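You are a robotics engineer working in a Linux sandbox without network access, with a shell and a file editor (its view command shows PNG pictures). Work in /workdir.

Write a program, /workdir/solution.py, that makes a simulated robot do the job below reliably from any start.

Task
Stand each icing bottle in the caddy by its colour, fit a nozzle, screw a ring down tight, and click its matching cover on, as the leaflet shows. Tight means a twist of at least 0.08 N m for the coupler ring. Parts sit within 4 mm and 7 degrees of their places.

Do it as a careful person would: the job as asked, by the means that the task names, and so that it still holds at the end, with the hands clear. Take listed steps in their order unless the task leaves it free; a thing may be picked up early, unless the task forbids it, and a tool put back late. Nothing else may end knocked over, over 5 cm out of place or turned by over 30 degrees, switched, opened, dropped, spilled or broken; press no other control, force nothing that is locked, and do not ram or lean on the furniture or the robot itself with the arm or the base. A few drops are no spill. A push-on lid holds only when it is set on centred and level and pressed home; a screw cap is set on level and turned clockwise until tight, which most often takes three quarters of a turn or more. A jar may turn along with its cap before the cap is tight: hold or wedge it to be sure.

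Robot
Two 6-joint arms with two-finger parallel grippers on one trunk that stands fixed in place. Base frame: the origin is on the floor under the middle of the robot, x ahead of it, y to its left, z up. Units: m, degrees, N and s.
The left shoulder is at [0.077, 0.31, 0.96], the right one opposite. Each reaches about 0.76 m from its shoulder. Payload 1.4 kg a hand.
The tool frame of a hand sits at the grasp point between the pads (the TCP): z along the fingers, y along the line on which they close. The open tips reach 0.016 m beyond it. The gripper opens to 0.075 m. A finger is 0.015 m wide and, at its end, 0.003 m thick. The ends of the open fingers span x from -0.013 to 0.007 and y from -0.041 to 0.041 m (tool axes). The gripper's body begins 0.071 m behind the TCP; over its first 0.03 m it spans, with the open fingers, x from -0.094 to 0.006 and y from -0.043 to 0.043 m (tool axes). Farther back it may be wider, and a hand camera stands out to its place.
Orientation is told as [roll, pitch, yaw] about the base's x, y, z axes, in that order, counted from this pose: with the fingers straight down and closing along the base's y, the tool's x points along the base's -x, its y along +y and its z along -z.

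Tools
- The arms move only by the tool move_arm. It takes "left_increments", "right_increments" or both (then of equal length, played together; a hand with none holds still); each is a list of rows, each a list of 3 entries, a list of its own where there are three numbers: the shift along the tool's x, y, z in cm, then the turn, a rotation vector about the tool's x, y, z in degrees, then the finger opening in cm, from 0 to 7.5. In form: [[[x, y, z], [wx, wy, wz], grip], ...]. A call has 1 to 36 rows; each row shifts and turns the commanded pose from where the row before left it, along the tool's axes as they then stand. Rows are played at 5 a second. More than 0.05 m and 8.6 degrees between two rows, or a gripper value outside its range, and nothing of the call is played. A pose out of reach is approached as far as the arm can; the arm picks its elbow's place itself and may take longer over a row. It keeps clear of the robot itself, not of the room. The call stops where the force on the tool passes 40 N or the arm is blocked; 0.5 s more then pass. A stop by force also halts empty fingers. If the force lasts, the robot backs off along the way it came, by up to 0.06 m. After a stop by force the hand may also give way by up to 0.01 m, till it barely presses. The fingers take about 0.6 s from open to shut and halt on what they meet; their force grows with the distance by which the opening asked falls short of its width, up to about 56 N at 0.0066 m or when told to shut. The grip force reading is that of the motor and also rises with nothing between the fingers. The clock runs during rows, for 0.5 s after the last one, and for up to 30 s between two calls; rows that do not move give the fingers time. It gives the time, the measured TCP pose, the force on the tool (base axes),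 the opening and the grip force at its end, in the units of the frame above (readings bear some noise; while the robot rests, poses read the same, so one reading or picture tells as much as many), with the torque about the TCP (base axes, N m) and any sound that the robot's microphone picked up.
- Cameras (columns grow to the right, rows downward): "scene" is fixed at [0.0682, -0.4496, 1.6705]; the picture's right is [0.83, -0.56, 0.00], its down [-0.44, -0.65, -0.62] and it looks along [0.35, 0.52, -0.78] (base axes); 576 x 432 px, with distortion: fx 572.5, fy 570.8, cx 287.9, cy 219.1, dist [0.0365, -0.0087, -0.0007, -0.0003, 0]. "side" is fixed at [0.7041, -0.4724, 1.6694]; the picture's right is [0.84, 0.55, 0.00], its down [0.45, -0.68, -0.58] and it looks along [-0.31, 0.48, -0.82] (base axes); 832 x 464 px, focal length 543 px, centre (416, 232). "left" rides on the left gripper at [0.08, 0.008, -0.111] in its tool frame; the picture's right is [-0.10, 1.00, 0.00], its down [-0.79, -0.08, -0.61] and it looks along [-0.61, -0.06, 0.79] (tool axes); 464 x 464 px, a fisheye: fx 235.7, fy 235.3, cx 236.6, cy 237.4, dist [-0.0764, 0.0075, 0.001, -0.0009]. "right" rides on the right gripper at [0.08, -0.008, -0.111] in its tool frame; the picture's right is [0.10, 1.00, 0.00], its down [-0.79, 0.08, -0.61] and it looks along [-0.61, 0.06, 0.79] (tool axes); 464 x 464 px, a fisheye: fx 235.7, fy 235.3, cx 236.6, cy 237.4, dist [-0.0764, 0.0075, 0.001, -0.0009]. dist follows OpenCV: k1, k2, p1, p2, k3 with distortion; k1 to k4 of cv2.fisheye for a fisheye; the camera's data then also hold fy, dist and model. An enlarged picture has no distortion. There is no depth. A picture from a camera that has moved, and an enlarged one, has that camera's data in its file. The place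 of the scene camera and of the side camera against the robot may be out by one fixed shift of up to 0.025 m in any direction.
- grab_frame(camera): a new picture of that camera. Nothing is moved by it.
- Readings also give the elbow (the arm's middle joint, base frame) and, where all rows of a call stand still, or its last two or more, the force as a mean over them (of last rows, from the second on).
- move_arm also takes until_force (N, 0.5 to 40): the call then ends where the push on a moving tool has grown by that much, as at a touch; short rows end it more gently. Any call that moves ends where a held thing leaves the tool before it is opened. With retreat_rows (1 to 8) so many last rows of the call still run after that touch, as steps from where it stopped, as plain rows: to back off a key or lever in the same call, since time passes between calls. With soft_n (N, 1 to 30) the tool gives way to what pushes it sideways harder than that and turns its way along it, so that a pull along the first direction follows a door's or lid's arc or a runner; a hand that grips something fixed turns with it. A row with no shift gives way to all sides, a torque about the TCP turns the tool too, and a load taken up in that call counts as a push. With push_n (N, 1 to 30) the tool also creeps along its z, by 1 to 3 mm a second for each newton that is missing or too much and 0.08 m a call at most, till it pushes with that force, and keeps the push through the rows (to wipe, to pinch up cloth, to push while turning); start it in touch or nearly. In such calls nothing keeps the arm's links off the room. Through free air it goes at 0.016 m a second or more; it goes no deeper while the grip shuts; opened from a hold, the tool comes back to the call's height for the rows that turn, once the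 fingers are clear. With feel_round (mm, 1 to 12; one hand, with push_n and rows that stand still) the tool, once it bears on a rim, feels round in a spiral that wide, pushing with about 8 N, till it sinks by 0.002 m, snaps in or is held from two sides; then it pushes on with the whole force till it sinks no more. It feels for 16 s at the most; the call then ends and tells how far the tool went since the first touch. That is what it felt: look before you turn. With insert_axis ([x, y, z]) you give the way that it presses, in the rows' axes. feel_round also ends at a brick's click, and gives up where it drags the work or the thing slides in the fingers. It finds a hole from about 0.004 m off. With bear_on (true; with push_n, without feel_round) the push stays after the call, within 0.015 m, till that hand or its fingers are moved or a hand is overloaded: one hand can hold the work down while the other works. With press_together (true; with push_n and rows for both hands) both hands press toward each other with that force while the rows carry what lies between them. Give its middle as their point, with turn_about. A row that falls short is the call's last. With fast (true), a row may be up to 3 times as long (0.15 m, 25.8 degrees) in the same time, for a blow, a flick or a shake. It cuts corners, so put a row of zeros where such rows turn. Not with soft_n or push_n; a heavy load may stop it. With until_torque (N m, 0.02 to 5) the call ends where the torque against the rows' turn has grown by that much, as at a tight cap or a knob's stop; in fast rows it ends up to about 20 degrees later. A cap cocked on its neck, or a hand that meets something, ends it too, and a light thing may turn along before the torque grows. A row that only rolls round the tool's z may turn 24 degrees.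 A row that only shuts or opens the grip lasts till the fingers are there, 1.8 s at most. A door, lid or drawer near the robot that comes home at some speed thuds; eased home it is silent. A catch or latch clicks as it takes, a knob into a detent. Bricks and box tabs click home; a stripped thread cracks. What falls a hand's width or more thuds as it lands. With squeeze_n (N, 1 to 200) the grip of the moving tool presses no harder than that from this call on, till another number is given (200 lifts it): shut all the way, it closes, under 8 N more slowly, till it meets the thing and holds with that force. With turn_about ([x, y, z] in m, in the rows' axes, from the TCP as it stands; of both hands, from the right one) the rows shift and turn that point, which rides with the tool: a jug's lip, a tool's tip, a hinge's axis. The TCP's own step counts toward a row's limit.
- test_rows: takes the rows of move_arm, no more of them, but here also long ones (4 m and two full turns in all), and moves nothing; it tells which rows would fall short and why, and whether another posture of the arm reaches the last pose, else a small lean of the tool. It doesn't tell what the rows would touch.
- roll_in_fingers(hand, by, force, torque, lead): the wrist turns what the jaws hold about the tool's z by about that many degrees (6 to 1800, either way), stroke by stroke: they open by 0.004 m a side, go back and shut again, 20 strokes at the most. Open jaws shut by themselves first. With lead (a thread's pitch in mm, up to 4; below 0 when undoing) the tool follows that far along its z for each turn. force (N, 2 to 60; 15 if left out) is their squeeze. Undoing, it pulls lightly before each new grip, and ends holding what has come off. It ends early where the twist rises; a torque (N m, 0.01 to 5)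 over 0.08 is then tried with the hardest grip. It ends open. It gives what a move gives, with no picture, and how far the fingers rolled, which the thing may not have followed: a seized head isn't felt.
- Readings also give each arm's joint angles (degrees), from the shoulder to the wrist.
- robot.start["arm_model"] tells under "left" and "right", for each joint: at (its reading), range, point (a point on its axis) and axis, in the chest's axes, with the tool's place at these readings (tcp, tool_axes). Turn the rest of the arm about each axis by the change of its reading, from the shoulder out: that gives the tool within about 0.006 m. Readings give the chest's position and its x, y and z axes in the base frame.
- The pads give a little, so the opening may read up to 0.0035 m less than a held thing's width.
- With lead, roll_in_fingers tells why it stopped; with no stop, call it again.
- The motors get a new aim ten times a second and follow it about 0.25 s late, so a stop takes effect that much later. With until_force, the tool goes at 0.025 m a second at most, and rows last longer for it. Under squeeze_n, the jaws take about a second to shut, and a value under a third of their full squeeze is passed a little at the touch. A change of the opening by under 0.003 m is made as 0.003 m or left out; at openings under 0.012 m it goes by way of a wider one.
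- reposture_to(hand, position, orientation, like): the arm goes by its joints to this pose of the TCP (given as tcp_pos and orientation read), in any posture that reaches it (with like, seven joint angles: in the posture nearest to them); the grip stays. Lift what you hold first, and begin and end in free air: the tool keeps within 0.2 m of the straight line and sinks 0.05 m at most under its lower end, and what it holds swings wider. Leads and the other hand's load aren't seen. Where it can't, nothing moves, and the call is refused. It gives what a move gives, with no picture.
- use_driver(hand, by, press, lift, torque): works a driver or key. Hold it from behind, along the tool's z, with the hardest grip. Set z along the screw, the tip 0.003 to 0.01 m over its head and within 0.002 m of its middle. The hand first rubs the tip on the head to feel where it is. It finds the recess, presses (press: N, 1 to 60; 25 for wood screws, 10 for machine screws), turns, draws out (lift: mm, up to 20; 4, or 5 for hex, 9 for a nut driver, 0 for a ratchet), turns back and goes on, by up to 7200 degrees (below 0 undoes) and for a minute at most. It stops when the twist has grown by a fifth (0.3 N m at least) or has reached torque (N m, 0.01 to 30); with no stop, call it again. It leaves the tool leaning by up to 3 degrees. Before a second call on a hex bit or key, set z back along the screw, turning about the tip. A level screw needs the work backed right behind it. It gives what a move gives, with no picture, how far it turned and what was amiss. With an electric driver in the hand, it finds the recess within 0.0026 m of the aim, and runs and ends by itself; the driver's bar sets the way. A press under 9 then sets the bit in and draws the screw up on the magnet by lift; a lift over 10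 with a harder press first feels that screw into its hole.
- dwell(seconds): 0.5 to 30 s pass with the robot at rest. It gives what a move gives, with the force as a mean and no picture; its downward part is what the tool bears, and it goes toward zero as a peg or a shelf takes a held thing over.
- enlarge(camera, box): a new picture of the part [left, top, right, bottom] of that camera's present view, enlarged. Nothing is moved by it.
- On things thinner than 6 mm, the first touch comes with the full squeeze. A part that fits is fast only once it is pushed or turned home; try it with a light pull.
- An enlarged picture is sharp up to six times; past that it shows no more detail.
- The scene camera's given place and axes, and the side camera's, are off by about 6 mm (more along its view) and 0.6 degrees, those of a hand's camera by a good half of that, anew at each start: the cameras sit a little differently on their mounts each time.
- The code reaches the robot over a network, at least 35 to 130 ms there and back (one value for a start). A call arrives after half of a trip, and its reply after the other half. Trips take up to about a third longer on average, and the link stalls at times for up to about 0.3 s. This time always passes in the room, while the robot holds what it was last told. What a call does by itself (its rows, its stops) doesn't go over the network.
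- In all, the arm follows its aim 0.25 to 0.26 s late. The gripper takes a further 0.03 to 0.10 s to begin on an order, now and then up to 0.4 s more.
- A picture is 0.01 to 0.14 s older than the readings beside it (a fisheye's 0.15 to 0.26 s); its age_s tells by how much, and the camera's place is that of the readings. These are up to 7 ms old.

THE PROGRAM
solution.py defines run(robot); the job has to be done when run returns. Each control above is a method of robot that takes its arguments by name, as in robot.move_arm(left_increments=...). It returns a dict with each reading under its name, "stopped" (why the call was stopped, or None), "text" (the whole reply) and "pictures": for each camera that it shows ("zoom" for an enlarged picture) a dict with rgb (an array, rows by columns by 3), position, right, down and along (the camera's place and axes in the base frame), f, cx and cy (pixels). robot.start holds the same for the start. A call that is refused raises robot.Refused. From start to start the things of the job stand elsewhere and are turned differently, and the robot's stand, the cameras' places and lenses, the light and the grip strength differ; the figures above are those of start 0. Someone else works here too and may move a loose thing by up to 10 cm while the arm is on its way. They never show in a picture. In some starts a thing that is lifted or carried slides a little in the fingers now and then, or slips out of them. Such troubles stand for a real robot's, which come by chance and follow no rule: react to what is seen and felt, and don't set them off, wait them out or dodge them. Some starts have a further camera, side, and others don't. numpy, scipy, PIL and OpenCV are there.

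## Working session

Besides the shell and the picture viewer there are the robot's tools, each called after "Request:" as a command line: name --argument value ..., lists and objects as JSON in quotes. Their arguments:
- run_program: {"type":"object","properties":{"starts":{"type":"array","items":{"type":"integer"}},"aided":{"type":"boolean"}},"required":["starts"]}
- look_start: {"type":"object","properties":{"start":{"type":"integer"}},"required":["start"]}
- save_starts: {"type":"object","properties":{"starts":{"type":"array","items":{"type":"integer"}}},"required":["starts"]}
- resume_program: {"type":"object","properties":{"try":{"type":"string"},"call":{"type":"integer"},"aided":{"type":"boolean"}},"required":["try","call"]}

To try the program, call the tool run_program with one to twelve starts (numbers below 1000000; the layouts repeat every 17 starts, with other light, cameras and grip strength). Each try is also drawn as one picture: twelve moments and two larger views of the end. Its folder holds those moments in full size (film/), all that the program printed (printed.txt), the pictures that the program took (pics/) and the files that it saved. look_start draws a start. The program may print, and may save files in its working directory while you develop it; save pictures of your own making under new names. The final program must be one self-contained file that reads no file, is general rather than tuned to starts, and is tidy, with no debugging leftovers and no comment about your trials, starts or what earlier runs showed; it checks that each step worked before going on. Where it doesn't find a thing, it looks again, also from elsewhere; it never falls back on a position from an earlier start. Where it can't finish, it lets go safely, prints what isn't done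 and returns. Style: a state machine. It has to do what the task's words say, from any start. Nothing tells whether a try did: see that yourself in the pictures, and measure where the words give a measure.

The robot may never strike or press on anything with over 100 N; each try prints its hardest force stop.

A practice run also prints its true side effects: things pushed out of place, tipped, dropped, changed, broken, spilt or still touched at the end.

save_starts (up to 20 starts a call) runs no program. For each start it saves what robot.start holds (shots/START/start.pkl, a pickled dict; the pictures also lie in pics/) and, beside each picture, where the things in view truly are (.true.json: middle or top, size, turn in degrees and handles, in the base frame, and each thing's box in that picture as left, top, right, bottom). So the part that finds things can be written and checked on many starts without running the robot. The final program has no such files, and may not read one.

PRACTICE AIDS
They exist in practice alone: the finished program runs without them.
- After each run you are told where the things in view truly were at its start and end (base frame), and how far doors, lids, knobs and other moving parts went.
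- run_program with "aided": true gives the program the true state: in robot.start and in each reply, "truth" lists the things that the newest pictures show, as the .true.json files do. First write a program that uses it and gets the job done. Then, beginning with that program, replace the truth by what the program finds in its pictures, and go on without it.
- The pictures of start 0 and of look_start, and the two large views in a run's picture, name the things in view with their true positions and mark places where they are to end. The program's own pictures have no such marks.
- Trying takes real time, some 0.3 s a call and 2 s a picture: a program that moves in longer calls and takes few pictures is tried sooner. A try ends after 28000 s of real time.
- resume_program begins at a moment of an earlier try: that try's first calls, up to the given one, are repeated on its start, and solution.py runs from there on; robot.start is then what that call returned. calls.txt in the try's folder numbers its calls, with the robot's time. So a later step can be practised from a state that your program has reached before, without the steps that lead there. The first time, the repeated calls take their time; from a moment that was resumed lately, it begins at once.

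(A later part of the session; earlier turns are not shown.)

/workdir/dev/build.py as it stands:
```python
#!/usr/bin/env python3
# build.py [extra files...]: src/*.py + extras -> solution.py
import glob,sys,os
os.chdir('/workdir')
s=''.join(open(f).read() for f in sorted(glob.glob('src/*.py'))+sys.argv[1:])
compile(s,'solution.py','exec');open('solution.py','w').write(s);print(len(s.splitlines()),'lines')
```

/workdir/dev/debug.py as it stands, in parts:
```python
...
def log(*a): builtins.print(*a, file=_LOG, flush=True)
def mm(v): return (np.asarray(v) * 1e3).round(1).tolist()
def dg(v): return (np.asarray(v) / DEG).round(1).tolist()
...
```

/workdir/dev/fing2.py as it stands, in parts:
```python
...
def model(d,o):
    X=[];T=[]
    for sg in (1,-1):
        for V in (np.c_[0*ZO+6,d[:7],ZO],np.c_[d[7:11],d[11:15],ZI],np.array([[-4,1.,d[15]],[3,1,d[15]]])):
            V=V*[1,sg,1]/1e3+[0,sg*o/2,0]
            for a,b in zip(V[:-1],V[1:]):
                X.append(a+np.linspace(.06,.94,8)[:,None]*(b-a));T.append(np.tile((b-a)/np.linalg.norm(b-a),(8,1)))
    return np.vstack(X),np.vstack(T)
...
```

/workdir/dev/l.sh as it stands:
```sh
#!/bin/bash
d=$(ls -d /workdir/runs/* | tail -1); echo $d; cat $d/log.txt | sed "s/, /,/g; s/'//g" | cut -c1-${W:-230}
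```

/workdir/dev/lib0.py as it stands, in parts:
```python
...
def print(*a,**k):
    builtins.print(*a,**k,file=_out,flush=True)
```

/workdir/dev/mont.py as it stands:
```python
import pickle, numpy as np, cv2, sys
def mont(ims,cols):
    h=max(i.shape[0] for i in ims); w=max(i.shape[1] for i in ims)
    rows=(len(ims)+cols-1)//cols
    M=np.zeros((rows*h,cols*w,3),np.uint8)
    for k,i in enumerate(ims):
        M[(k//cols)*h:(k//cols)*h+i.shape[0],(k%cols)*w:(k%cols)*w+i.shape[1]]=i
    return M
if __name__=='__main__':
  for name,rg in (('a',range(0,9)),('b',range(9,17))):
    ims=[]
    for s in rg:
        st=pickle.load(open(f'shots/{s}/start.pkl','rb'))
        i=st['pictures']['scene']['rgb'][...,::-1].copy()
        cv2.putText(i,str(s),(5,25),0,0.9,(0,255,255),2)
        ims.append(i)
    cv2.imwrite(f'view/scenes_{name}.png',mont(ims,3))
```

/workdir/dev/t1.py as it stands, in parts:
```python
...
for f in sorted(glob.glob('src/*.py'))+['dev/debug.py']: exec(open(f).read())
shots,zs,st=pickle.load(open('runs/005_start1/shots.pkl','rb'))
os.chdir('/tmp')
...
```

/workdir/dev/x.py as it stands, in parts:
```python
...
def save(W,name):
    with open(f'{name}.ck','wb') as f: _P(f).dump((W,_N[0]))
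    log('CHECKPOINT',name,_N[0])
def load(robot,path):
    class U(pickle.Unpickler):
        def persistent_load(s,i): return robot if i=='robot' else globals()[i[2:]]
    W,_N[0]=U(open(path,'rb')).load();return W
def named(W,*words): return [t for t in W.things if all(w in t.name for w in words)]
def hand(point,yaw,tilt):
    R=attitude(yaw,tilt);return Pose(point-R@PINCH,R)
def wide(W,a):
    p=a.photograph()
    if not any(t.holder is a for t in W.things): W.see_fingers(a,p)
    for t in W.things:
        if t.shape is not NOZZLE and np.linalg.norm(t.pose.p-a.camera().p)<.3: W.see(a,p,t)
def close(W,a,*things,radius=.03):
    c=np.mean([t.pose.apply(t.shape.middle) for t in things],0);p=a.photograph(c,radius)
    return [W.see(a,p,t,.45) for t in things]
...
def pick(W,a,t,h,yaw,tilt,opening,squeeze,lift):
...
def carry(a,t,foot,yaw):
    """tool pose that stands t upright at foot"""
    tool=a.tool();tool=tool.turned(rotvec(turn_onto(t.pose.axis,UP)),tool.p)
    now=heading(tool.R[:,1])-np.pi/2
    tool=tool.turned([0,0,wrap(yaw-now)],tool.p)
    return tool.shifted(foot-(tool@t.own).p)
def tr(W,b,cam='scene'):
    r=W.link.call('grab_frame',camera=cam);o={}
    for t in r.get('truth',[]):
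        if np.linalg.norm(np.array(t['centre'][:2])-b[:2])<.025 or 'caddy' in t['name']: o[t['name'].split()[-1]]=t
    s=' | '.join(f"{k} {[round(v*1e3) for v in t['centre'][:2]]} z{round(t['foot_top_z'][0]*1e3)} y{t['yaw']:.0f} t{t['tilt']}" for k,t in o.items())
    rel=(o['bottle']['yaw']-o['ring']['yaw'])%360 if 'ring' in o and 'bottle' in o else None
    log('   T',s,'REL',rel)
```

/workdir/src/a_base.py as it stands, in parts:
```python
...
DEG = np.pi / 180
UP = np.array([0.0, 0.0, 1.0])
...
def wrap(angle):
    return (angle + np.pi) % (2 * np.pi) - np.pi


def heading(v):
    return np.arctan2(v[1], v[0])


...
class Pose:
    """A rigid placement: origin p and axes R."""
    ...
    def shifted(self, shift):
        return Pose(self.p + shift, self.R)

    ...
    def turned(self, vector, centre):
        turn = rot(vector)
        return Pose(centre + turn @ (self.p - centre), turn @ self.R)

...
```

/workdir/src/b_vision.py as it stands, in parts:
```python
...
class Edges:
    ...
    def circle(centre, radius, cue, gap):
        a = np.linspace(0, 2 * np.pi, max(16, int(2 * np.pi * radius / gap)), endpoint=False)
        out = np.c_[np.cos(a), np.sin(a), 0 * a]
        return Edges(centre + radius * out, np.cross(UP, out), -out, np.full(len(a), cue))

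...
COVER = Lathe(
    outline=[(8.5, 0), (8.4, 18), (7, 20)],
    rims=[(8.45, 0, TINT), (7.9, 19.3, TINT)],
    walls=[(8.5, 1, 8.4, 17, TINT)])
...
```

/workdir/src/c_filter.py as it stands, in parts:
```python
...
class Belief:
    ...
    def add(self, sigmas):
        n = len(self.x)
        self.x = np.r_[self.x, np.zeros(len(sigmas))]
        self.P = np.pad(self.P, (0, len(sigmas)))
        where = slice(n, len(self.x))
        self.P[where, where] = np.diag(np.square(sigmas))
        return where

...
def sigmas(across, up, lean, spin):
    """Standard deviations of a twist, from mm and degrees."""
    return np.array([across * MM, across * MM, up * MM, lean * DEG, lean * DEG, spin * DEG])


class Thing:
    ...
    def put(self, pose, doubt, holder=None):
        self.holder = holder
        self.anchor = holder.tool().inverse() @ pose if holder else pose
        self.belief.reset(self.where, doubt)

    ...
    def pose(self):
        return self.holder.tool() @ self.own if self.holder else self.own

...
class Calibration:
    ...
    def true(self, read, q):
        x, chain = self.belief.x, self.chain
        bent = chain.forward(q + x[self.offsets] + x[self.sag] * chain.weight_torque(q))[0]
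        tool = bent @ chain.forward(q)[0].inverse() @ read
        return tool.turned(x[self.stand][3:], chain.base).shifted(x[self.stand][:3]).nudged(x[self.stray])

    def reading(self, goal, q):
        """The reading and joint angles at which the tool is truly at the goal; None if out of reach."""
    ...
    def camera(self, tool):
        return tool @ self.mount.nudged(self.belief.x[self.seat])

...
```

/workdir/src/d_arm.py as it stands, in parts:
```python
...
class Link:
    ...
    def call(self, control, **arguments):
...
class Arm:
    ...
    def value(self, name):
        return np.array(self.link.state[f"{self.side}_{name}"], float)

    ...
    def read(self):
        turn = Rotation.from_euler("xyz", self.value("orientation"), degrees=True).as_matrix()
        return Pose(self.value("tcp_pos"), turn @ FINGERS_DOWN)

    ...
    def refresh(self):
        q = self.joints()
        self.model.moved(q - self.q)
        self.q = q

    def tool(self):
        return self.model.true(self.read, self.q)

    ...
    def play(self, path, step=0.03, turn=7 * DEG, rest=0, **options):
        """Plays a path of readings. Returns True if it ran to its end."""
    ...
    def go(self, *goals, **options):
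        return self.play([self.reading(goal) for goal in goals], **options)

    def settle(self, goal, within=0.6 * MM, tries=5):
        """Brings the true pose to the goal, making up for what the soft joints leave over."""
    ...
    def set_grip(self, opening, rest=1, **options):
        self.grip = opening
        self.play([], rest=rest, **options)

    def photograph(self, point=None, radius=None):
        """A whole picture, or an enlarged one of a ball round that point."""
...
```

```bash
cd /workdir; W=260 dev/l.sh | sed 's/insert_axis: [^]]*]//' | head -24;  W=260 dev/l.sh | sed 's/insert_axis: [^]]*]//' | tail -n +25 | grep -E "  T |push_n: [0-9]+,}"
```

```text
/workdir/runs/010_start1
#128 t134.9 r n2  [415.5,-13.0,846.7] F [5.2,4.0,0.2] T [0.03,0.01,-0.01] o 28.5 10.1  
#129 t136.5 r n5 {push_n: 8,,bear_on: True} [415.7,-13.6,845.0] F [-2.8,-1.6,9.1] T [0.04,0.07,-0.03] o 28.5 9.3  
#130 t139.7 r n13 {push_n: 8,} [414.9,-9.3,841.1] F [-4.4,-4.5,8.8] T [-0.03,-0.04,0.07] o 28.9 10.4  
   T caddy [421,88] z740 y-91 t0 | nozzle [418,-11] z832 y-89 t0 | bottle [418,-11] z748 y-98 t0 | ring [418,-11] z828 y-159 t0 REL 61.0
#132 t141.8 r n2  [415.6,-9.8,842.7] F [0.2,-0.2,-0.8] T [0.01,-0.01,0.0] o 39.6 0.0  
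#133 t145.1 r n13  [413.6,-13.0,841.2] F [-3.0,-2.0,-1.0] T [0.04,-0.03,-0.05] o 39.6 0.1  
#134 t145.9 r n1  [415.0,-11.1,844.1] F [-0.1,-0.7,-1.8] T [0.02,0.01,-0.05] o 39.6 0.0  
#135 t146.7 r n1  [415.3,-11.9,846.2] F [0.7,0.7,-3.2] T [0.01,-0.05,-0.08] o 39.6 0.1  
#136 t148.8 r n3 {squeeze_n: 20} [415.5,-12.0,847.4] F [5.0,4.9,-0.3] T [-0.02,0.0,-0.08] o 27.8 16.3  
#137 t150.4 r n5 {push_n: 8,,bear_on: True} [415.6,-12.1,845.5] F [2.9,2.0,10.1] T [0.05,0.03,-0.07] o 27.8 15.8  
#138 t153.6 r n13 {push_n: 8,} [415.0,-10.2,844.2] F [-3.8,-3.4,10.1] T [-0.19,-0.01,0.06] o 27.8 16.8  
   T caddy [421,88] z740 y-91 t0 | nozzle [418,-11] z832 y-90 t1 | bottle [418,-11] z748 y-99 t1 | ring [418,-11] z827 y130 t1 REL 131.0
#140 t155.0 r n2  [412.4,-10.0,839.6] F [-0.6,-0.7,2.7] T [-0.1,0.0,0.05] o 40.0 0.0  
#141 t158.2 r n13  [413.4,-11.0,840.9] F [-4.0,-1.8,0.3] T [-0.06,0.0,-0.01] o 40.0 0.1  
#142 t159.1 r n1  [414.1,-11.9,842.9] F [0.8,1.9,-1.8] T [0.01,0.0,-0.04] o 40.0 0.1  
#143 t160.0 r n1  [414.3,-10.6,846.5] F [6.8,4.9,-0.7] T [0.02,0.09,-0.04] o 40.0 0.0  
#144 t162.2 r n3 {squeeze_n: 20} [415.0,-11.6,848.9] F [1.6,0.9,1.5] T [-0.01,0.01,-0.01] o 28.5 15.8  
#145 t164.4 r n5 {push_n: 8,,bear_on: True} [415.6,-12.1,847.3] F [-0.5,-1.1,8.1] T [0.03,-0.03,-0.04] o 28.5 16.8  
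#146 t167.6 r n13 {push_n: 8,} [413.7,-7.5,845.5] F [-3.0,-5.5,9.7] T [0.02,-0.08,0.03] o 28.5 16.6  
   T caddy [421,88] z740 y-91 t0 | nozzle [418,-10] z832 y-91 t0 | bottle [419,-10] z748 y-100 t0 | ring [419,-10] z827 y58 t0 REL 202.0
#148 t169.3 r n2  [411.3,-8.9,839.8] F [-1.9,-2.9,0.5] T [-0.04,-0.02,0.05] o 40.3 0.0  
#149 t172.6 r n13  [411.2,-14.1,838.4] F [2.9,3.2,-0.5] T [-0.09,0.06,-0.06] o 40.3 0.0  
#150 t173.4 r n1  [414.5,-11.4,844.2] F [-2.5,-2.1,-2.2] T [0.01,-0.02,-0.03] o 40.3 0.0  
#154 t181.2 r n13 {push_n: 8,} [415.4,-9.3,843.3] F [0.7,0.3,10.0] T [-0.08,-0.02,0.06] o 28.1 16.5  
   T caddy [421,88] z740 y-91 t0 | nozzle [418,-10] z832 y-93 t0 | bottle [419,-10] z748 y-101 t0 | ring [419,-10] z826 y-15 t0 REL 274.0
#162 t194.6 r n13 {push_n: 8,} [415.3,-9.1,843.1] F [-4.2,-3.9,9.9] T [-0.01,-0.04,0.06] o 28.1 16.1  
   T caddy [421,88] z740 y-91 t0 | nozzle [418,-10] z832 y-94 t0 | bottle [419,-10] z748 y-102 t0 | ring [419,-10] z826 y-84 t0 REL 342.0
#170 t207.6 r n13 {push_n: 8,} [416.1,-9.9,844.1] F [-1.2,-1.6,11.5] T [-0.05,0.0,0.04] o 28.5 17.0  
   T caddy [421,88] z740 y-91 t0 | nozzle [419,-10] z832 y-95 t0 | bottle [419,-10] z748 y-103 t0 | ring [419,-10] z825 y-156 t0 REL 53.0
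#178 t220.8 r n13 {push_n: 8,} [414.2,-7.6,845.8] F [-3.8,-5.2,11.0] T [-0.06,-0.02,0.03] o 27.8 16.1  
   T caddy [421,88] z740 y-91 t0 | nozzle [418,-10] z832 y-97 t0 | bottle [418,-10] z748 y-105 t0 | ring [418,-10] z825 y131 t0 REL 124.0
#186 t234.8 r n13 {push_n: 8,} [413.8,-8.2,843.8] F [-4.1,-4.3,9.4] T [-0.06,-0.08,0.06] o 28.1 17.1  
   T caddy [421,88] z740 y-91 t0 | nozzle [418,-10] z832 y-97 t0 | bottle [419,-10] z748 y-106 t0 | ring [419,-10] z825 y61 t0 REL 193.0
#194 t247.9 r n13 {push_n: 14,} [416.1,-9.8,842.1] F [-3.6,-3.4,15.4] T [0.0,-0.09,0.07] o 28.5 17.0  
   T caddy [421,88] z740 y-91 t0 | nozzle [419,-10] z832 y-98 t0 | bottle [419,-10] z748 y-106 t0 | ring [419,-10] z824 y-12 t0 REL 266.0
#202 t261.6 r n13 {push_n: 14,} [415.5,-10.3,841.8] F [-2.4,-2.9,14.7] T [-0.08,-0.07,0.04] o 27.8 17.4  
   T caddy [421,88] z740 y-91 t0 | nozzle [419,-11] z832 y-99 t0 | bottle [419,-11] z748 y-107 t0 | ring [419,-11] z823 y-82 t0 REL 335.0
#210 t275.6 r n13 {push_n: 20,} [418.0,-11.5,829.4] F [-3.3,-2.6,20.8] T [-0.14,0.08,0.09] o 27.8 17.2  
   T caddy [421,88] z740 y-91 t0 | nozzle [420,-11] z832 y-114 t1 | bottle [420,-10] z748 y-122 t1 | ring [420,-11] z823 y-141 t1 REL 19.0
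#218 t288.4 r n13 {push_n: 20,} [414.9,-8.8,839.4] F [-3.4,-3.2,19.0] T [0.01,-0.17,0.05] o 28.1 26.3  
   T caddy [421,88] z740 y-91 t0 | nozzle [419,-10] z832 y-116 t0 | bottle [419,-10] z748 y-121 t0 | ring [419,-10] z823 y154 t0 REL 85.0
#226 t301.4 r n13 {push_n: 28,} [413.8,-11.2,829.9] F [-3.1,-2.6,27.0] T [-0.14,-0.13,0.08] o 28.5 27.2  
   T caddy [421,88] z740 y-91 t0 | nozzle [420,-10] z832 y-117 t0 | bottle [419,-10] z748 y-123 t0 | ring [419,-11] z822 y81 t1 REL 156.0
#234 t314.3 r n13 {push_n: 28,} [414.9,-12.0,833.7] F [-1.4,-0.9,28.8] T [-0.17,-0.21,0.16] o 28.1 39.1  
   T caddy [421,88] z740 y-91 t0 | nozzle [421,-10] z832 y-164 t0 | bottle [421,-10] z748 y-170 t0 | ring [421,-10] z822 y20 t1 REL 170.0
```

```bash
cd /workdir
cat > dev/p2.py <<'E'
def run(robot):
    W=load(robot,'/workdir/runs/009_start1/ring_on.ck');L,R=W.left,W.right
    W.link.state=robot.start;R.refresh();R.command=R.read;R.grip=.04
    c=np.array([.419,-.0103,0]);ax=c+UP*.832
    t0=hand(ax,70*DEG,0)
    R.go(R.tool().shifted(UP*.01));R.go(t0.shifted(UP*.01));R.go(t0)
    for k,F in enumerate([4,4,8,12,16,20,25,30,30,8]):
        R.settle(t0,tries=3)
        R.set_grip(0,rest=3,squeeze_n=200)
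        R.play([],rest=5,push_n=F,bear_on=True)
        a0=R.model.reading(Pose(ax,R.tool().R),R.q)[0].p
        for j in range(2):
            c0=R.command
            R.play([c0.turned([0,0,-a*DEG],a0) for a in range(5,36,5)],rest=3,push_n=F,bear_on=True);tr(W,c)
        R.play([],rest=3,push_n=1)
        R.command=R.read
        R.set_grip(.04,rest=2)
        R.go(*[t0.turned([0,0,-a*DEG],ax) for a in range(66,-1,-6)],rest=1)
E
dev/build.py dev/debug.py dev/x.py dev/p2.py
```

```text
903 lines
```

Request:
resume_program --try "010_start1" --call 221 --aided true

```text
start 1: the program ran to its end; ended at 465 s after 122 calls; force stops 0; side effects: none; picture: runs/011_start1/film.png
truly, at the start (base frame, m): bottle caddy middle [0.421, 0.087, 0.754], turned -91.0 degrees; pink icing bottle middle [0.246, 0.415, 0.787], turned 135.0 degrees; piping nozzle middle [0.27, -0.102, 0.76], turned -102.0 degrees; yellow icing bottle middle [0.312, 0.24, 0.787], turned 68.0 degrees; piping nozzle middle [0.32, -0.113, 0.76], turned -102.0 degrees; green icing bottle middle [0.209, 0.348, 0.787], turned 68.0 degrees; piping nozzle middle [0.37, -0.123, 0.76], turned -102.0 degrees; blue icing bottle middle [0.379, 0.396, 0.787], turned -51.0 degrees; piping nozzle middle [0.42, -0.134, 0.76], turned -102.0 degrees; coupler ring middle [0.26, -0.151, 0.752], turned -102.0 degrees; pink nozzle cover middle [0.349, -0.221, 0.754], turned -102.0 degrees; coupler ring middle [0.309, -0.161, 0.752], turned -102.0 degrees; yellow nozzle cover middle [0.249, -0.199, 0.754], turned -102.0 degrees; coupler ring middle [0.359, -0.172, 0.752], turned -102.0 degrees; green nozzle cover middle [0.398, -0.232, 0.754], turned -102.0 degrees; coupler ring middle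 [0.409, -0.183, 0.752], turned -102.0 degrees
truly, at the end (base frame, m): bottle caddy middle [0.421, 0.088, 0.754], turned -91.0 degrees; pink icing bottle middle [0.246, 0.415, 0.787], turned 135.0 degrees; piping nozzle middle [0.27, -0.102, 0.76], turned -102.0 degrees; yellow icing bottle middle [0.312, 0.24, 0.787], turned 68.0 degrees; piping nozzle middle [0.32, -0.113, 0.76], turned -102.0 degrees; green icing bottle middle [0.209, 0.348, 0.787], turned 68.0 degrees; piping nozzle middle [0.418, -0.012, 0.848], turned 3.0 degrees; blue icing bottle middle [0.418, -0.013, 0.795], turned -3.0 degrees; piping nozzle middle [0.42, -0.134, 0.76], turned -102.0 degrees; coupler ring middle [0.26, -0.151, 0.752], turned -102.0 degrees; pink nozzle cover middle [0.349, -0.221, 0.754], turned -102.0 degrees; coupler ring middle [0.309, -0.161, 0.752], turned -102.0 degrees; yellow nozzle cover middle [0.249, -0.199, 0.754], turned -102.0 degrees; coupler ring middle [0.418, -0.013, 0.83], turned -173.0 degrees; green nozzle cover middle [0.398, -0.232, 0.754], turned -102.0 degrees; coupler ring middle [0.409, -0.183, 0.752], turned -102.0 degrees
```

```bash
cd /workdir; W=260 dev/l.sh | grep -E "  T |n1[0-9] .push_n" | sed -E 's/caddy.*bottle/bottle/; s/,bear_on: True//' | paste - - | cut -c1-220
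```

```text
#136 t304.7 r n10 {push_n: 4} [418.5,-12.9,840.8] F [3.6,2.7,8.1] T [-0.02,-0.15,0.06] o 27.8 56.1  	   T bottle [418,-11] z748 y-123 t0 | ring [418,-11] z823 y119 t0 REL 118.0
#138 t307.5 r n10 {push_n: 4} [418.3,-13.1,841.4] F [5.9,3.3,6.5] T [-0.15,-0.12,0.05] o 27.8 55.9  	   T bottle [419,-12] z748 y-129 t1 | ring [419,-13] z822 y84 t1 REL 147.0
#148 t322.4 r n10 {push_n: 4} [417.5,-13.2,842.2] F [5.0,2.8,10.2] T [0.15,-0.06,0.05] o 27.4 56.1  	   T bottle [418,-12] z748 y-156 t1 | ring [418,-12] z822 y51 t1 REL 153.0
#150 t325.1 r n10 {push_n: 4} [416.0,-12.4,842.4] F [6.8,3.5,7.4] T [-0.17,-0.16,0.08] o 27.4 55.6  	   T bottle [418,-13] z748 y171 t0 | ring [418,-13] z822 y15 t0 REL 156.0
#160 t339.1 r n10 {push_n: 8} [419.1,-14.0,841.6] F [-3.9,-4.1,8.4] T [-0.02,-0.05,0.15] o 27.8 56.0  	   T bottle [418,-13] z748 y143 t1 | ring [417,-13] z822 y-18 t1 REL 161.0
#162 t341.9 r n10 {push_n: 8} [418.1,-14.0,842.1] F [7.3,3.5,10.1] T [-0.17,-0.16,0.13] o 27.8 56.1  	   T bottle [419,-13] z748 y108 t2 | ring [418,-14] z822 y-54 t2 REL 162.0
#172 t356.0 r n10 {push_n: 12} [416.9,-13.8,840.0] F [-0.6,-1.0,12.1] T [0.2,0.07,0.13] o 28.1 56.3  	   T bottle [417,-12] z748 y78 t1 | ring [416,-12] z822 y-86 t2 REL 164.0
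#174 t358.8 r n10 {push_n: 12} [416.5,-13.2,839.9] F [6.9,1.4,15.2] T [-0.02,0.01,0.12] o 28.1 55.8  	   T bottle [418,-13] z748 y42 t0 | ring [417,-13] z822 y-122 t1 REL 164.0
#184 t373.0 r n10 {push_n: 16} [421.1,-13.1,842.2] F [-3.0,-4.4,14.4] T [-0.01,-0.06,0.2] o 27.4 56.4  	   T bottle [419,-13] z748 y15 t2 | ring [418,-13] z822 y-155 t2 REL 170.0
#186 t375.8 r n10 {push_n: 16} [419.8,-14.5,842.6] F [4.5,1.0,18.8] T [-0.16,-0.08,0.11] o 27.4 55.9  	   T bottle [419,-13] z748 y-21 t2 | ring [418,-14] z822 y169 t2 REL 170.0
#196 t390.0 r n10 {push_n: 20} [417.8,-14.7,839.9] F [-0.7,-0.9,20.6] T [0.03,0.04,0.16] o 27.8 55.7  	   T bottle [418,-13] z748 y-54 t1 | ring [417,-13] z822 y135 t1 REL 171.0
#198 t392.7 r n10 {push_n: 20} [417.7,-14.1,839.7] F [4.1,1.4,21.1] T [-0.17,-0.21,0.15] o 27.8 56.2  	   T bottle [419,-13] z748 y-90 t1 | ring [418,-14] z822 y100 t1 REL 170.0
#207 t406.1 r n10 {push_n: 25} [418.1,-14.6,840.0] F [-0.2,-1.8,25.9] T [0.12,-0.07,0.17] o 28.1 55.9  	   T bottle [419,-13] z748 y-123 t1 | ring [418,-13] z822 y66 t1 REL 171.0
#209 t408.9 r n10 {push_n: 25} [418.3,-15.0,840.2] F [-0.7,-2.5,24.9] T [-0.24,-0.24,0.16] o 28.1 56.3  	   T bottle [420,-13] z748 y-158 t1 | ring [420,-14] z822 y31 t1 REL 171.0
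#219 t423.0 r n10 {push_n: 30} [416.7,-17.2,833.2] F [3.2,3.6,30.9] T [-0.02,0.06,0.22] o 27.8 55.5  	   T bottle [420,-13] z748 y167 t1 | ring [419,-13] z822 y-3 t1 REL 170.0
#221 t425.7 r n10 {push_n: 30} [415.5,-15.7,832.8] F [4.6,1.5,30.5] T [-0.24,-0.35,0.17] o 27.4 56.1  	   T bottle [420,-13] z748 y132 t1 | ring [420,-14] z822 y-39 t1 REL 171.0
#231 t439.8 r n10 {push_n: 30} [417.9,-16.4,833.5] F [3.7,3.0,29.0] T [0.08,-0.17,0.18] o 27.4 56.7  	   T bottle [420,-13] z748 y101 t0 | ring [420,-13] z822 y-69 t0 REL 170.0
#233 t442.6 r n10 {push_n: 30} [416.5,-14.9,832.5] F [3.9,0.2,31.0] T [-0.13,-0.56,0.17] o 27.4 56.5  	   T bottle [420,-13] z748 y67 t0 | ring [420,-13] z822 y-104 t1 REL 171.0
#243 t456.7 r n10 {push_n: 8} [417.0,-15.1,839.8] F [0.5,0.8,10.2] T [0.13,0.0,0.15] o 27.8 55.8  	   T bottle [417,-13] z748 y33 t1 | ring [417,-12] z822 y-137 t1 REL 170.0
#245 t459.4 r n10 {push_n: 8} [415.2,-13.6,839.9] F [6.4,3.3,10.7] T [-0.02,-0.04,0.12] o 27.8 56.2  	   T bottle [417,-13] z748 y-3 t1 | ring [417,-13] z822 y-173 t1 REL 170.0
```

```bash
cd /workdir
cat > dev/p2.py <<'E'
def run(robot):
    W=load(robot,'/workdir/runs/009_start1/ring_on.ck');L,R=W.left,W.right
    W.link.state=robot.start;R.refresh();R.command=R.read;R.grip=.04
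    c=np.array([.4185,-.012,0]);ax=c+UP*.832
    t0=hand(ax,70*DEG,0)
    def stroke(F,deg,**k):
        R.settle(t0,tries=2)
        R.set_grip(0,rest=3,squeeze_n=200)
        R.play([],rest=5,push_n=F,bear_on=True)
        a0=R.model.reading(Pose(ax,R.tool().R),R.q)[0].p;c0=R.command;y0=heading(R.read.R[:,1])
        R.play([c0.turned([0,0,-a*DEG],a0) for a in np.linspace(0,deg,abs(deg)//3+1)[1:]],push_n=F,bear_on=True,**k)
        log('TURN',F,k,deg,'turned',dg(wrap(y0-heading(R.read.R[:,1]))),R.value('force'),R.value('wrist_torque'),W.link.state['stopped']);tr(W,c)
        R.play([],rest=3,push_n=1)
        R.command=R.read
        R.set_grip(.04,rest=2)
        R.go(t0,rest=1)
    R.go(t0)
    for F,T in [(12,.08),(12,.14),(20,.1),(20,.14),(20,.2),(28,.14),(28,.2),(28,.3)]: stroke(F,45,until_torque=T)
    stroke(25,-45)
    for T in (.02,.04,.06,.08,.1,.12): stroke(25,60,until_torque=T)
    stroke(25,-45)
    R.settle(t0,tries=2)
    r=W.link.call('roll_in_fingers',hand='right',by=120,force=20,torque=.1,lead=2.5);log('TURN',r['text'][:400],r['stopped']);tr(W,c)
E
dev/build.py dev/debug.py dev/x.py dev/p2.py; tail -3 runs/011_start1/calls.txt
```

```text
908 lines
341 460.8 s move_arm
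342 462.0 s move_arm
343 465.3 s move_arm
```

Request:
resume_program --try "011_start1" --call 343 --aided true

```text
start 1: the program ran to its end; ended at 654 s after 146 calls; force stops 0; side effects: none; picture: runs/012_start1/film.png
truly, at the start (base frame, m): bottle caddy middle [0.421, 0.087, 0.754], turned -91.0 degrees; pink icing bottle middle [0.246, 0.415, 0.787], turned 135.0 degrees; piping nozzle middle [0.27, -0.102, 0.76], turned -102.0 degrees; yellow icing bottle middle [0.312, 0.24, 0.787], turned 68.0 degrees; piping nozzle middle [0.32, -0.113, 0.76], turned -102.0 degrees; green icing bottle middle [0.209, 0.348, 0.787], turned 68.0 degrees; piping nozzle middle [0.37, -0.123, 0.76], turned -102.0 degrees; blue icing bottle middle [0.379, 0.396, 0.787], turned -51.0 degrees; piping nozzle middle [0.42, -0.134, 0.76], turned -102.0 degrees; coupler ring middle [0.26, -0.151, 0.752], turned -102.0 degrees; pink nozzle cover middle [0.349, -0.221, 0.754], turned -102.0 degrees; coupler ring middle [0.309, -0.161, 0.752], turned -102.0 degrees; yellow nozzle cover middle [0.249, -0.199, 0.754], turned -102.0 degrees; coupler ring middle [0.359, -0.172, 0.752], turned -102.0 degrees; green nozzle cover middle [0.398, -0.232, 0.754], turned -102.0 degrees; coupler ring middle [0.409, -0.183, 0.752], turned -102.0 degrees
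truly, at the end (base frame, m): bottle caddy middle [0.421, 0.087, 0.754], turned -91.0 degrees; pink icing bottle middle [0.246, 0.415, 0.787], turned 135.0 degrees; piping nozzle middle [0.27, -0.102, 0.76], turned -102.0 degrees; yellow icing bottle middle [0.312, 0.24, 0.787], turned 68.0 degrees; piping nozzle middle [0.32, -0.113, 0.76], turned -102.0 degrees; green icing bottle middle [0.209, 0.348, 0.787], turned 68.0 degrees; piping nozzle middle [0.419, -0.013, 0.848], turned 137.0 degrees; blue icing bottle middle [0.418, -0.013, 0.795], turned 133.0 degrees; piping nozzle middle [0.42, -0.134, 0.76], turned -102.0 degrees; coupler ring middle [0.26, -0.151, 0.752], turned -102.0 degrees; pink nozzle cover middle [0.349, -0.221, 0.754], turned -102.0 degrees; coupler ring middle [0.309, -0.161, 0.752], turned -102.0 degrees; yellow nozzle cover middle [0.249, -0.199, 0.754], turned -102.0 degrees; coupler ring middle [0.418, -0.013, 0.83], turned -14.0 degrees; green nozzle cover middle [0.398, -0.232, 0.754], turned -102.0 degrees; coupler ring middle [0.409, -0.183, 0.752], turned -102.0 degrees
```

```bash
cd /workdir; W=400 dev/l.sh | grep -E "  T |TURN" | sed -E 's/caddy.*bottle/bottle/; s/,bear_on: True//' | paste - - | cut -c1-260; W=900 dev/l.sh | tail -22 | grep roll -A3 | head -5 | cut -c1-700
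```

```text
TURN 12 {until_torque: 0.08} 45 turned 8.2 [-8.4 -7.   0.8] [-0.05  0.06  0.01] stopped in row 4 (right hand): the torque grew by the amount asked; the commanded pose is now the measured one	   T bottle [419,-13] z748 y-11 t0 | ring [419,-13] z822 y179 t0 REL 
TURN 12 {until_torque: 0.14} 45 turned 44.0 [-4.  -2.5 12.1] [-0.08 -0.06  0.1 ] None	   T bottle [419,-13] z748 y-54 t1 | ring [419,-13] z822 y135 t1 REL 171.0
TURN 20 {until_torque: 0.1} 45 turned 2.2 [5.5 5.2 5.8] [0.07 0.07 0.  ] stopped in row 3 (right hand): the torque grew by the amount asked; the commanded pose is now the measured one	   T bottle [417,-13] z748 y-57 t2 | ring [416,-12] z822 y133 t2 REL 170.0
TURN 20 {until_torque: 0.14} 45 turned 8.2 [7.6 6.7 7.2] [ 0.07  0.01 -0.02] stopped in row 4 (right hand): the torque grew by the amount asked; the commanded pose is now the measured one	   T bottle [417,-13] z748 y-65 t1 | ring [417,-13] z822 y125 t1 REL 170
TURN 20 {until_torque: 0.2} 45 turned 43.4 [ 3.9  1.9 22. ] [-0.18 -0.11  0.26] None	   T bottle [420,-14] z748 y-108 t2 | ring [419,-15] z822 y82 t2 REL 170.0
TURN 28 {until_torque: 0.14} 45 turned 5.3 [6.5 5.7 9.2] [ 0.07  0.08 -0.02] stopped in row 3 (right hand): the torque grew by the amount asked; the commanded pose is now the measured one	   T bottle [418,-13] z748 y-113 t1 | ring [418,-13] z822 y77 t1 REL 170
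TURN 28 {until_torque: 0.2} 45 turned 5.8 [6.6 6.6 9. ] [0.06 0.05 0.  ] stopped in row 4 (right hand): the torque grew by the amount asked; the commanded pose is now the measured one	   T bottle [418,-13] z748 y-118 t1 | ring [418,-13] z822 y71 t1 REL 171.0
TURN 28 {until_torque: 0.3} 45 turned 42.9 [-0.6 -0.5 27.7] [-0.14 -0.33  0.26] None	   T bottle [419,-13] z748 y-160 t1 | ring [419,-13] z822 y30 t1 REL 170.0
TURN 25 {} -45 turned -43.7 [-1.9  1.4 25.6] [ 0.26  0.34 -0.14] None	   T bottle [418,-10] z748 y-134 t1 | ring [418,-10] z822 y71 t1 REL 155.0
TURN 25 {until_torque: 0.02} 60 turned 1.7 [7.2 6.2 6.9] [ 0.05  0.09 -0.08] stopped in row 3 (right hand): the torque grew by the amount asked; the commanded pose is now the measured one	   T bottle [417,-12] z748 y-136 t1 | ring [416,-12] z822 y69 t2 REL 155
TURN 25 {until_torque: 0.04} 60 turned 1.4 [6.9 6.6 7.1] [ 0.08  0.07 -0.08] stopped in row 3 (right hand): the torque grew by the amount asked; the commanded pose is now the measured one	   T bottle [417,-13] z748 y-134 t0 | ring [417,-13] z822 y68 t1 REL 158
TURN 25 {until_torque: 0.06} 60 turned 1.5 [7.8 7.4 8.6] [ 0.06  0.05 -0.09] stopped in row 3 (right hand): the torque grew by the amount asked; the commanded pose is now the measured one	   T bottle [417,-13] z748 y-133 t2 | ring [416,-13] z822 y66 t2 REL 161
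TURN 25 {until_torque: 0.08} 60 turned 1.4 [6.9 6.1 7.6] [ 0.03  0.07 -0.05] stopped in row 3 (right hand): the torque grew by the amount asked; the commanded pose is now the measured one	   T bottle [417,-13] z748 y-132 t1 | ring [416,-13] z822 y65 t1 REL 163
TURN 25 {until_torque: 0.1} 60 turned 2.3 [6.4 6.4 7.9] [ 0.09  0.07 -0.04] stopped in row 3 (right hand): the torque grew by the amount asked; the commanded pose is now the measured one	   T bottle [417,-13] z748 y-131 t1 | ring [416,-13] z822 y63 t1 REL 166.
TURN 25 {until_torque: 0.12} 60 turned 2.2 [6.7 6.4 7.7] [ 0.06  0.06 -0.04] stopped in row 3 (right hand): the torque grew by the amount asked; the commanded pose is now the measured one	   T bottle [417,-13] z748 y-130 t1 | ring [417,-13] z822 y61 t1 REL 169
TURN 25 {} -45 turned -44.8 [-1.6  2.6 24.7] [ 0.27  0.43 -0.07] None	   T bottle [417,-13] z748 y-125 t1 | ring [417,-13] z822 y106 t1 REL 129.0
TURN clock: 654.1	   T bottle [418,-13] z748 y133 t0 | ring [418,-13] z822 y-14 t0 REL 147.0
#272 t654.1 r n0 {hand: right,by: 120,force: 20,torque: 0.1,lead: 2.5} [418.7,-15.8,845.5] F [4.3,3.0,-0.3] T [0.0,0.01,0.05] o 44.4 0.2  [fingers rolled: 120.0,strokes: 2]
TURN clock: 654.1
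left_tcp_pos: [0.2986,0.2508,0.9439]
left_orientation: [-0.7,-16.6,-17.3]
```

```bash
cd /workdir
grep -il "sound\|crack\|click" runs/01[0-2]*/log.txt; cat dev/summ.py | head -12
cat > dev/top.py <<'E'
import sys,json,glob,numpy as np,cv2
sys.path.insert(0,'/workdir/dev')
from mont import mont
def truth(s):
    o={}
    for f in glob.glob(f'/workdir/shots/{s}/**/*.true.json',recursive=True):
        d=json.load(open(f)); d=d if isinstance(d,list) else d.get('things',d)
        for t in d: o[(t['name'],tuple(t['centre']))]=t
    return list(o.values())
S=400
def P(p): return (int((0.6-p[1])*S),int((0.8-p[0])*S))
ims=[]
for s in range(17):
    im=np.full((int(.78*S),int(1.0*S),3),255,np.uint8)
    for y,c in((.3,(200,200,255)),(-.3,(200,255,200))):
        for r in(.48,.61): cv2.circle(im,P((.06,y)),int(r*S),c,1)
        cv2.circle(im,P((.06,y)),4,(0,0,0),-1)
    for t in truth(s):
        c=np.array(t['centre'][:2]);n=t['name'];a=np.radians(t['yaw']);e=np.array([np.cos(a),np.sin(a)]);f=np.array([-e[1],e[0]])
        if 'caddy' in n:
            cv2.polylines(im,[np.array([P(c+e*.133*i+f*.04*j) for i,j in((1,1),(1,-1),(-1,-1),(-1,1))])],True,(0,100,160),1)
            H=[c+e*(k-1.5)*.066 for k in range(4)]
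            for h in H: cv2.circle(im,P(h),8,(0,100,160),1)
            print(s,c,t['yaw'],'L',[round(float(np.linalg.norm(h-[.06,.3])),2) for h in H],'R',[round(float(np.linalg.norm(h-[.06,-.3])),2) for h in H])
        else: cv2.circle(im,P(c),int(t['size'][0]*S/2),(255,0,0) if 'bottle' in n else (0,0,0),-1)
    cv2.putText(im,str(s),(5,22),0,.8,(0,0,255),2);ims.append(im)
cv2.imwrite('/workdir/view/m.png',mont(ims,4))
E
python3 dev/top.py
```

```text
import pickle, json, glob, numpy as np, cv2, sys
def truth(s):
    T={}
    out=[]
    for f in sorted(glob.glob(f'shots/{s}/pics/*.true.json')):
        for t in json.load(open(f))['things']:
            k=(t['name'],tuple(t['centre']))
            if k not in T: T[k]=t; out.append(t)
    return out
if __name__=='__main__':
  ims=[]
  for s in range(17):
0 [0.505 0.102] 66.0 L [0.5, 0.49, 0.49, 0.5] R [0.51, 0.57, 0.63, 0.69]
1 [0.421 0.087] -91.0 L [0.38, 0.4, 0.44, 0.48] R [0.61, 0.55, 0.51, 0.46]
2 [0.542 0.113] -85.0 L [0.48, 0.5, 0.53, 0.57] R [0.7, 0.65, 0.62, 0.58]
3 [0.482 0.063] -75.0 L [0.42, 0.46, 0.51, 0.56] R [0.61, 0.57, 0.54, 0.52]
4 [ 0.513 -0.008] -85.0 L [0.49, 0.53, 0.57, 0.62] R [0.59, 0.56, 0.52, 0.5]
5 [0.527 0.159] -94.0 L [0.48, 0.48, 0.5, 0.52] R [0.73, 0.68, 0.63, 0.58]
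6 [ 0.612 -0.049] -85.0 L [0.6, 0.63, 0.67, 0.72] R [0.65, 0.62, 0.6, 0.58]
7 [0.479 0.049] -83.0 L [0.43, 0.47, 0.51, 0.55] R [0.6, 0.56, 0.53, 0.5]
8 [0.454 0.005] -90.0 L [0.44, 0.47, 0.51, 0.56] R [0.56, 0.52, 0.48, 0.44]
9 [0.52  0.085] -94.0 L [0.48, 0.5, 0.52, 0.55] R [0.67, 0.62, 0.58, 0.54]
10 [0.538 0.096] -86.0 L [0.48, 0.51, 0.54, 0.57] R [0.68, 0.64, 0.6, 0.57]
11 [0.514 0.105] -92.0 L [0.47, 0.48, 0.51, 0.54] R [0.68, 0.63, 0.59, 0.54]
12 [0.436 0.073] -72.0 L [0.37, 0.41, 0.46, 0.52] R [0.58, 0.55, 0.52, 0.49]
13 [ 0.401 -0.05 ] -79.0 L [0.41, 0.46, 0.52, 0.57] R [0.47, 0.44, 0.41, 0.39]
14 [0.495 0.028] -83.0 L [0.46, 0.49, 0.53, 0.58] R [0.6, 0.56, 0.53, 0.5]
15 [0.513 0.039] -95.0 L [0.49, 0.51, 0.54, 0.57] R [0.64, 0.59, 0.54, 0.51]
16 [0.392 0.05 ] 62.0 L [0.44, 0.42, 0.41, 0.41] R [0.39, 0.45, 0.51, 0.58]
```

View /workdir/view/m.png

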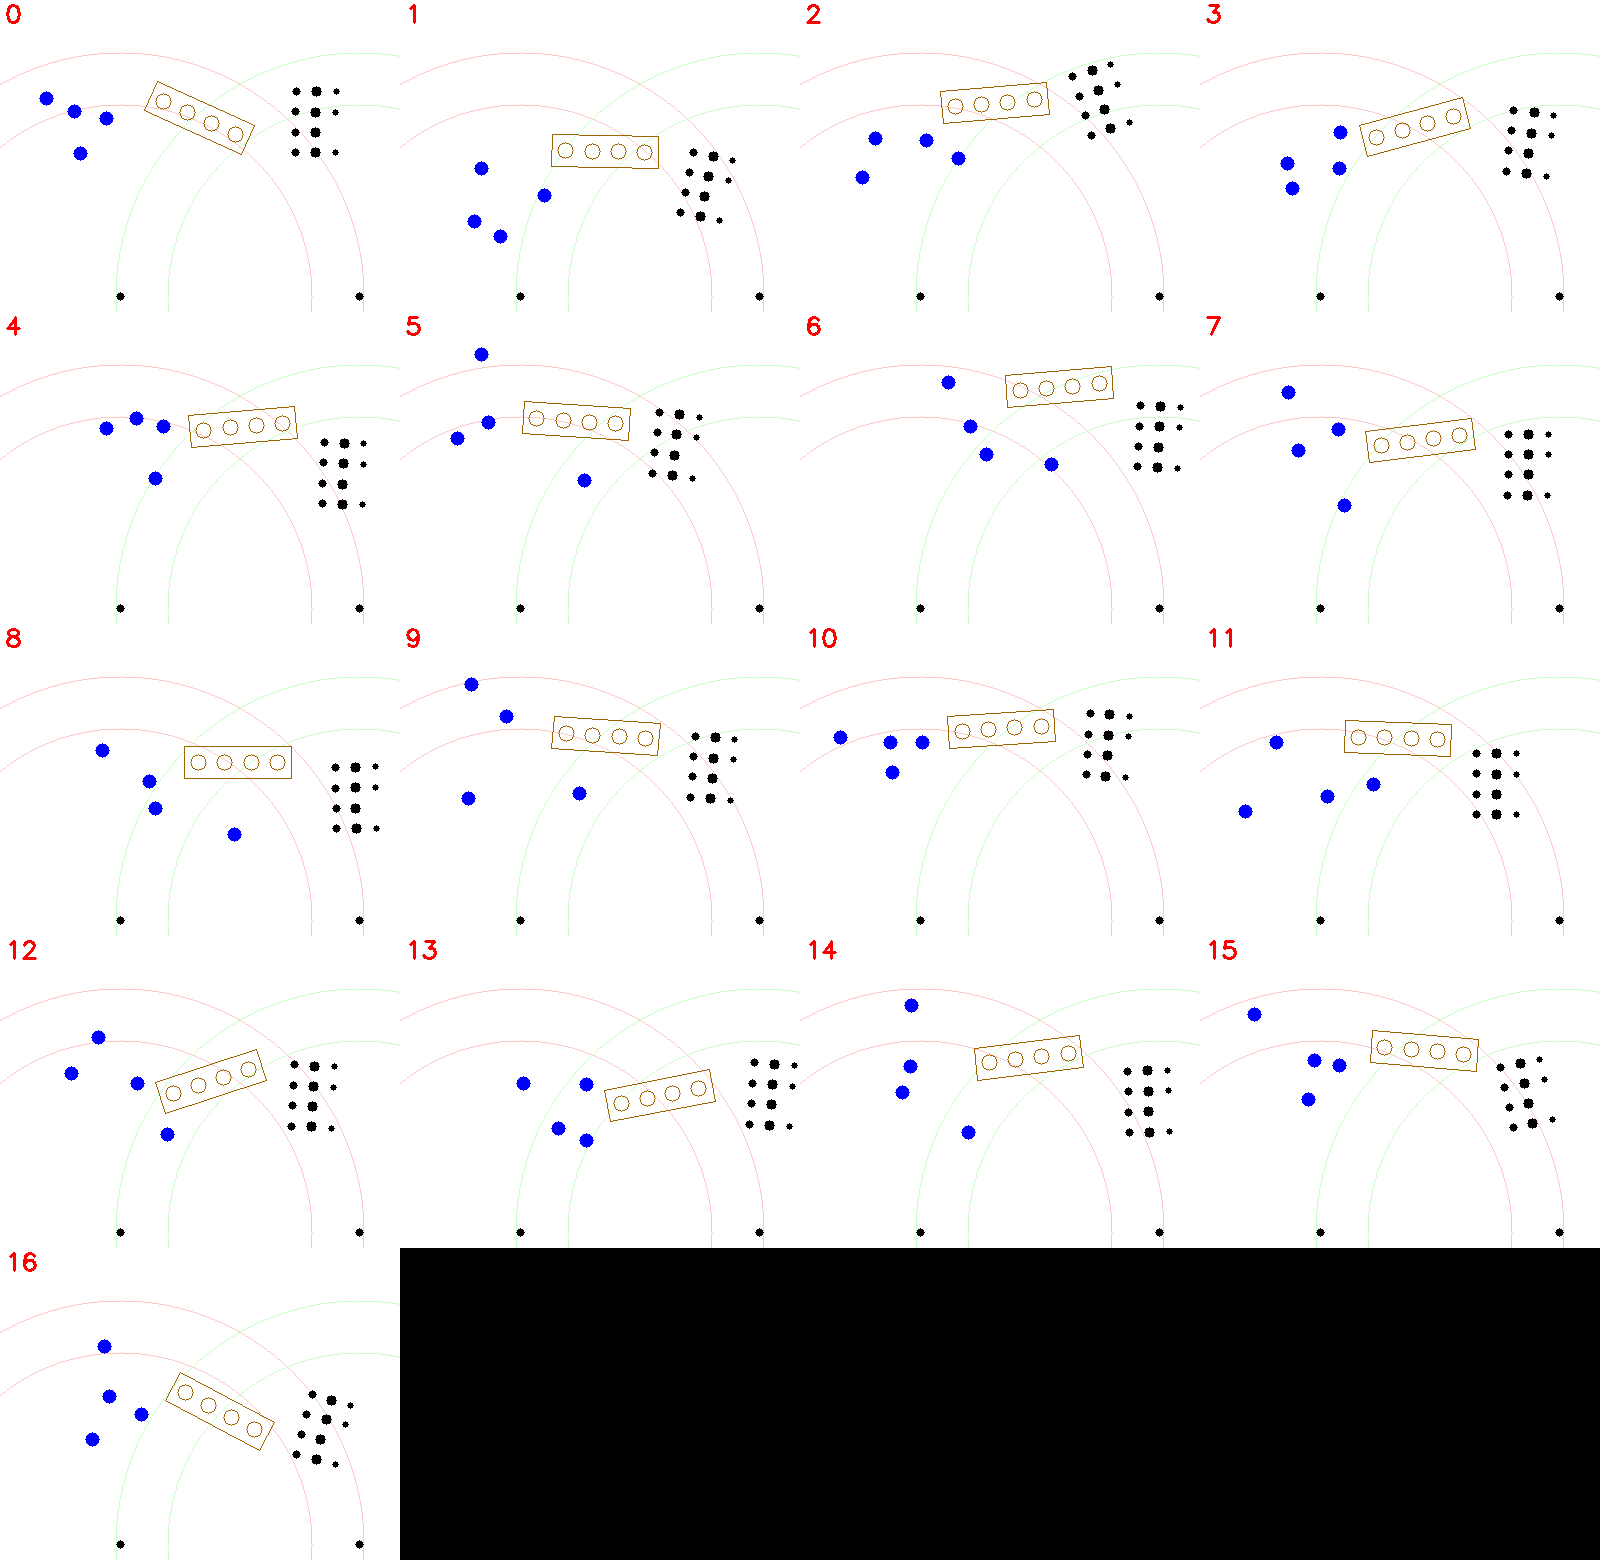

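```bash
cd /workdir
cat > dev/p2.py <<'E'
def run(robot):
    W=load(robot,'/workdir/runs/009_start1/ring_on.ck');L,R=W.left,W.right
    W.link.state=robot.start;R.refresh();R.command=R.read;R.grip=.04
    c=np.array([.4175,-.013,0])
    b=named(W,'blue','bottle')[0];n=named(W,'piping')[2];r=named(W,'ring')[2]
    for t,z in((b,.748),(n,.832),(r,.822)): t.put(Pose(c+UP*z),sigmas(.5,.2,.3,.01))
    R.go(R.tool().shifted(UP*.05),step=.012)
    R.go(hand([.32,-.2,.86],20*DEG,25*DEG))
    shots=[]
    def snap(a,name,p,rad):
        pic=a.photograph(np.array(p),rad);shots.append((name,pic.rgb,pic.focal,pic.centre,a.camera().p,a.camera().R))
        pickle.dump(shots,open('shots.pkl','wb'));return pic
    cv=W.add('blue cover',COVER,Pose([.299,-.210,.744]),sigmas(1,.2,.1,.01))
    pick(W,R,cv,.012,20*DEG,25*DEG,.035,25,.15)
    L.go(hand([.40,.13,.90],-60*DEG,40*DEG),hand([.405,.06,.83],-75*DEG,60*DEG),rest=1);wide(W,L)
    snap(L,'stack',c+UP*.835,.04);snap(L,'body',c+UP*.80,.06)
    L.go(hand([.385,.11,.83],-75*DEG,60*DEG),rest=1)
    y=35*DEG;at=lambda z:carry(R,cv,c+UP*z,y)
    R.go(at(.885),rest=1);wide(W,R);close(W,R,cv,r,radius=.05);R.settle(at(.875));close(W,R,cv,r,radius=.04);R.settle(at(.872))
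    save(W,'cover_held');snap(L,'over',c+UP*.86,.04)
    for z in (.864,.858,.854,.851,.848,.845,.842,.839,.836,.833,.83,.827,.824):
        R.go(at(z),step=.003,rest=2);log('   foot',mm(cv.pose.p),W.link.state.get('sound'),W.link.state['text'][-150:].replace('\n','|') if 'click' in W.link.state['text'] else '')
        if z in(.851,.845,.839): snap(L,f'z{z}',c+UP*.85,.04)
        if 'click' in W.link.state['text'] or R.value('force')[2]>32: break
    snap(L,'pressed',c+UP*.85,.04);log(list(W.link.state.keys()))
    R.command=R.read;R.play([],rest=2);R.set_grip(.035,rest=2);R.go(R.tool().shifted(UP*.05),step=.012,rest=1);tr(W,c)
    snap(L,'done',c+UP*.845,.04);snap(R,'doneR',c+UP*.845,.04)
    save(W,'covered')
E
dev/build.py dev/debug.py dev/x.py dev/p2.py
```

```text
913 lines
```

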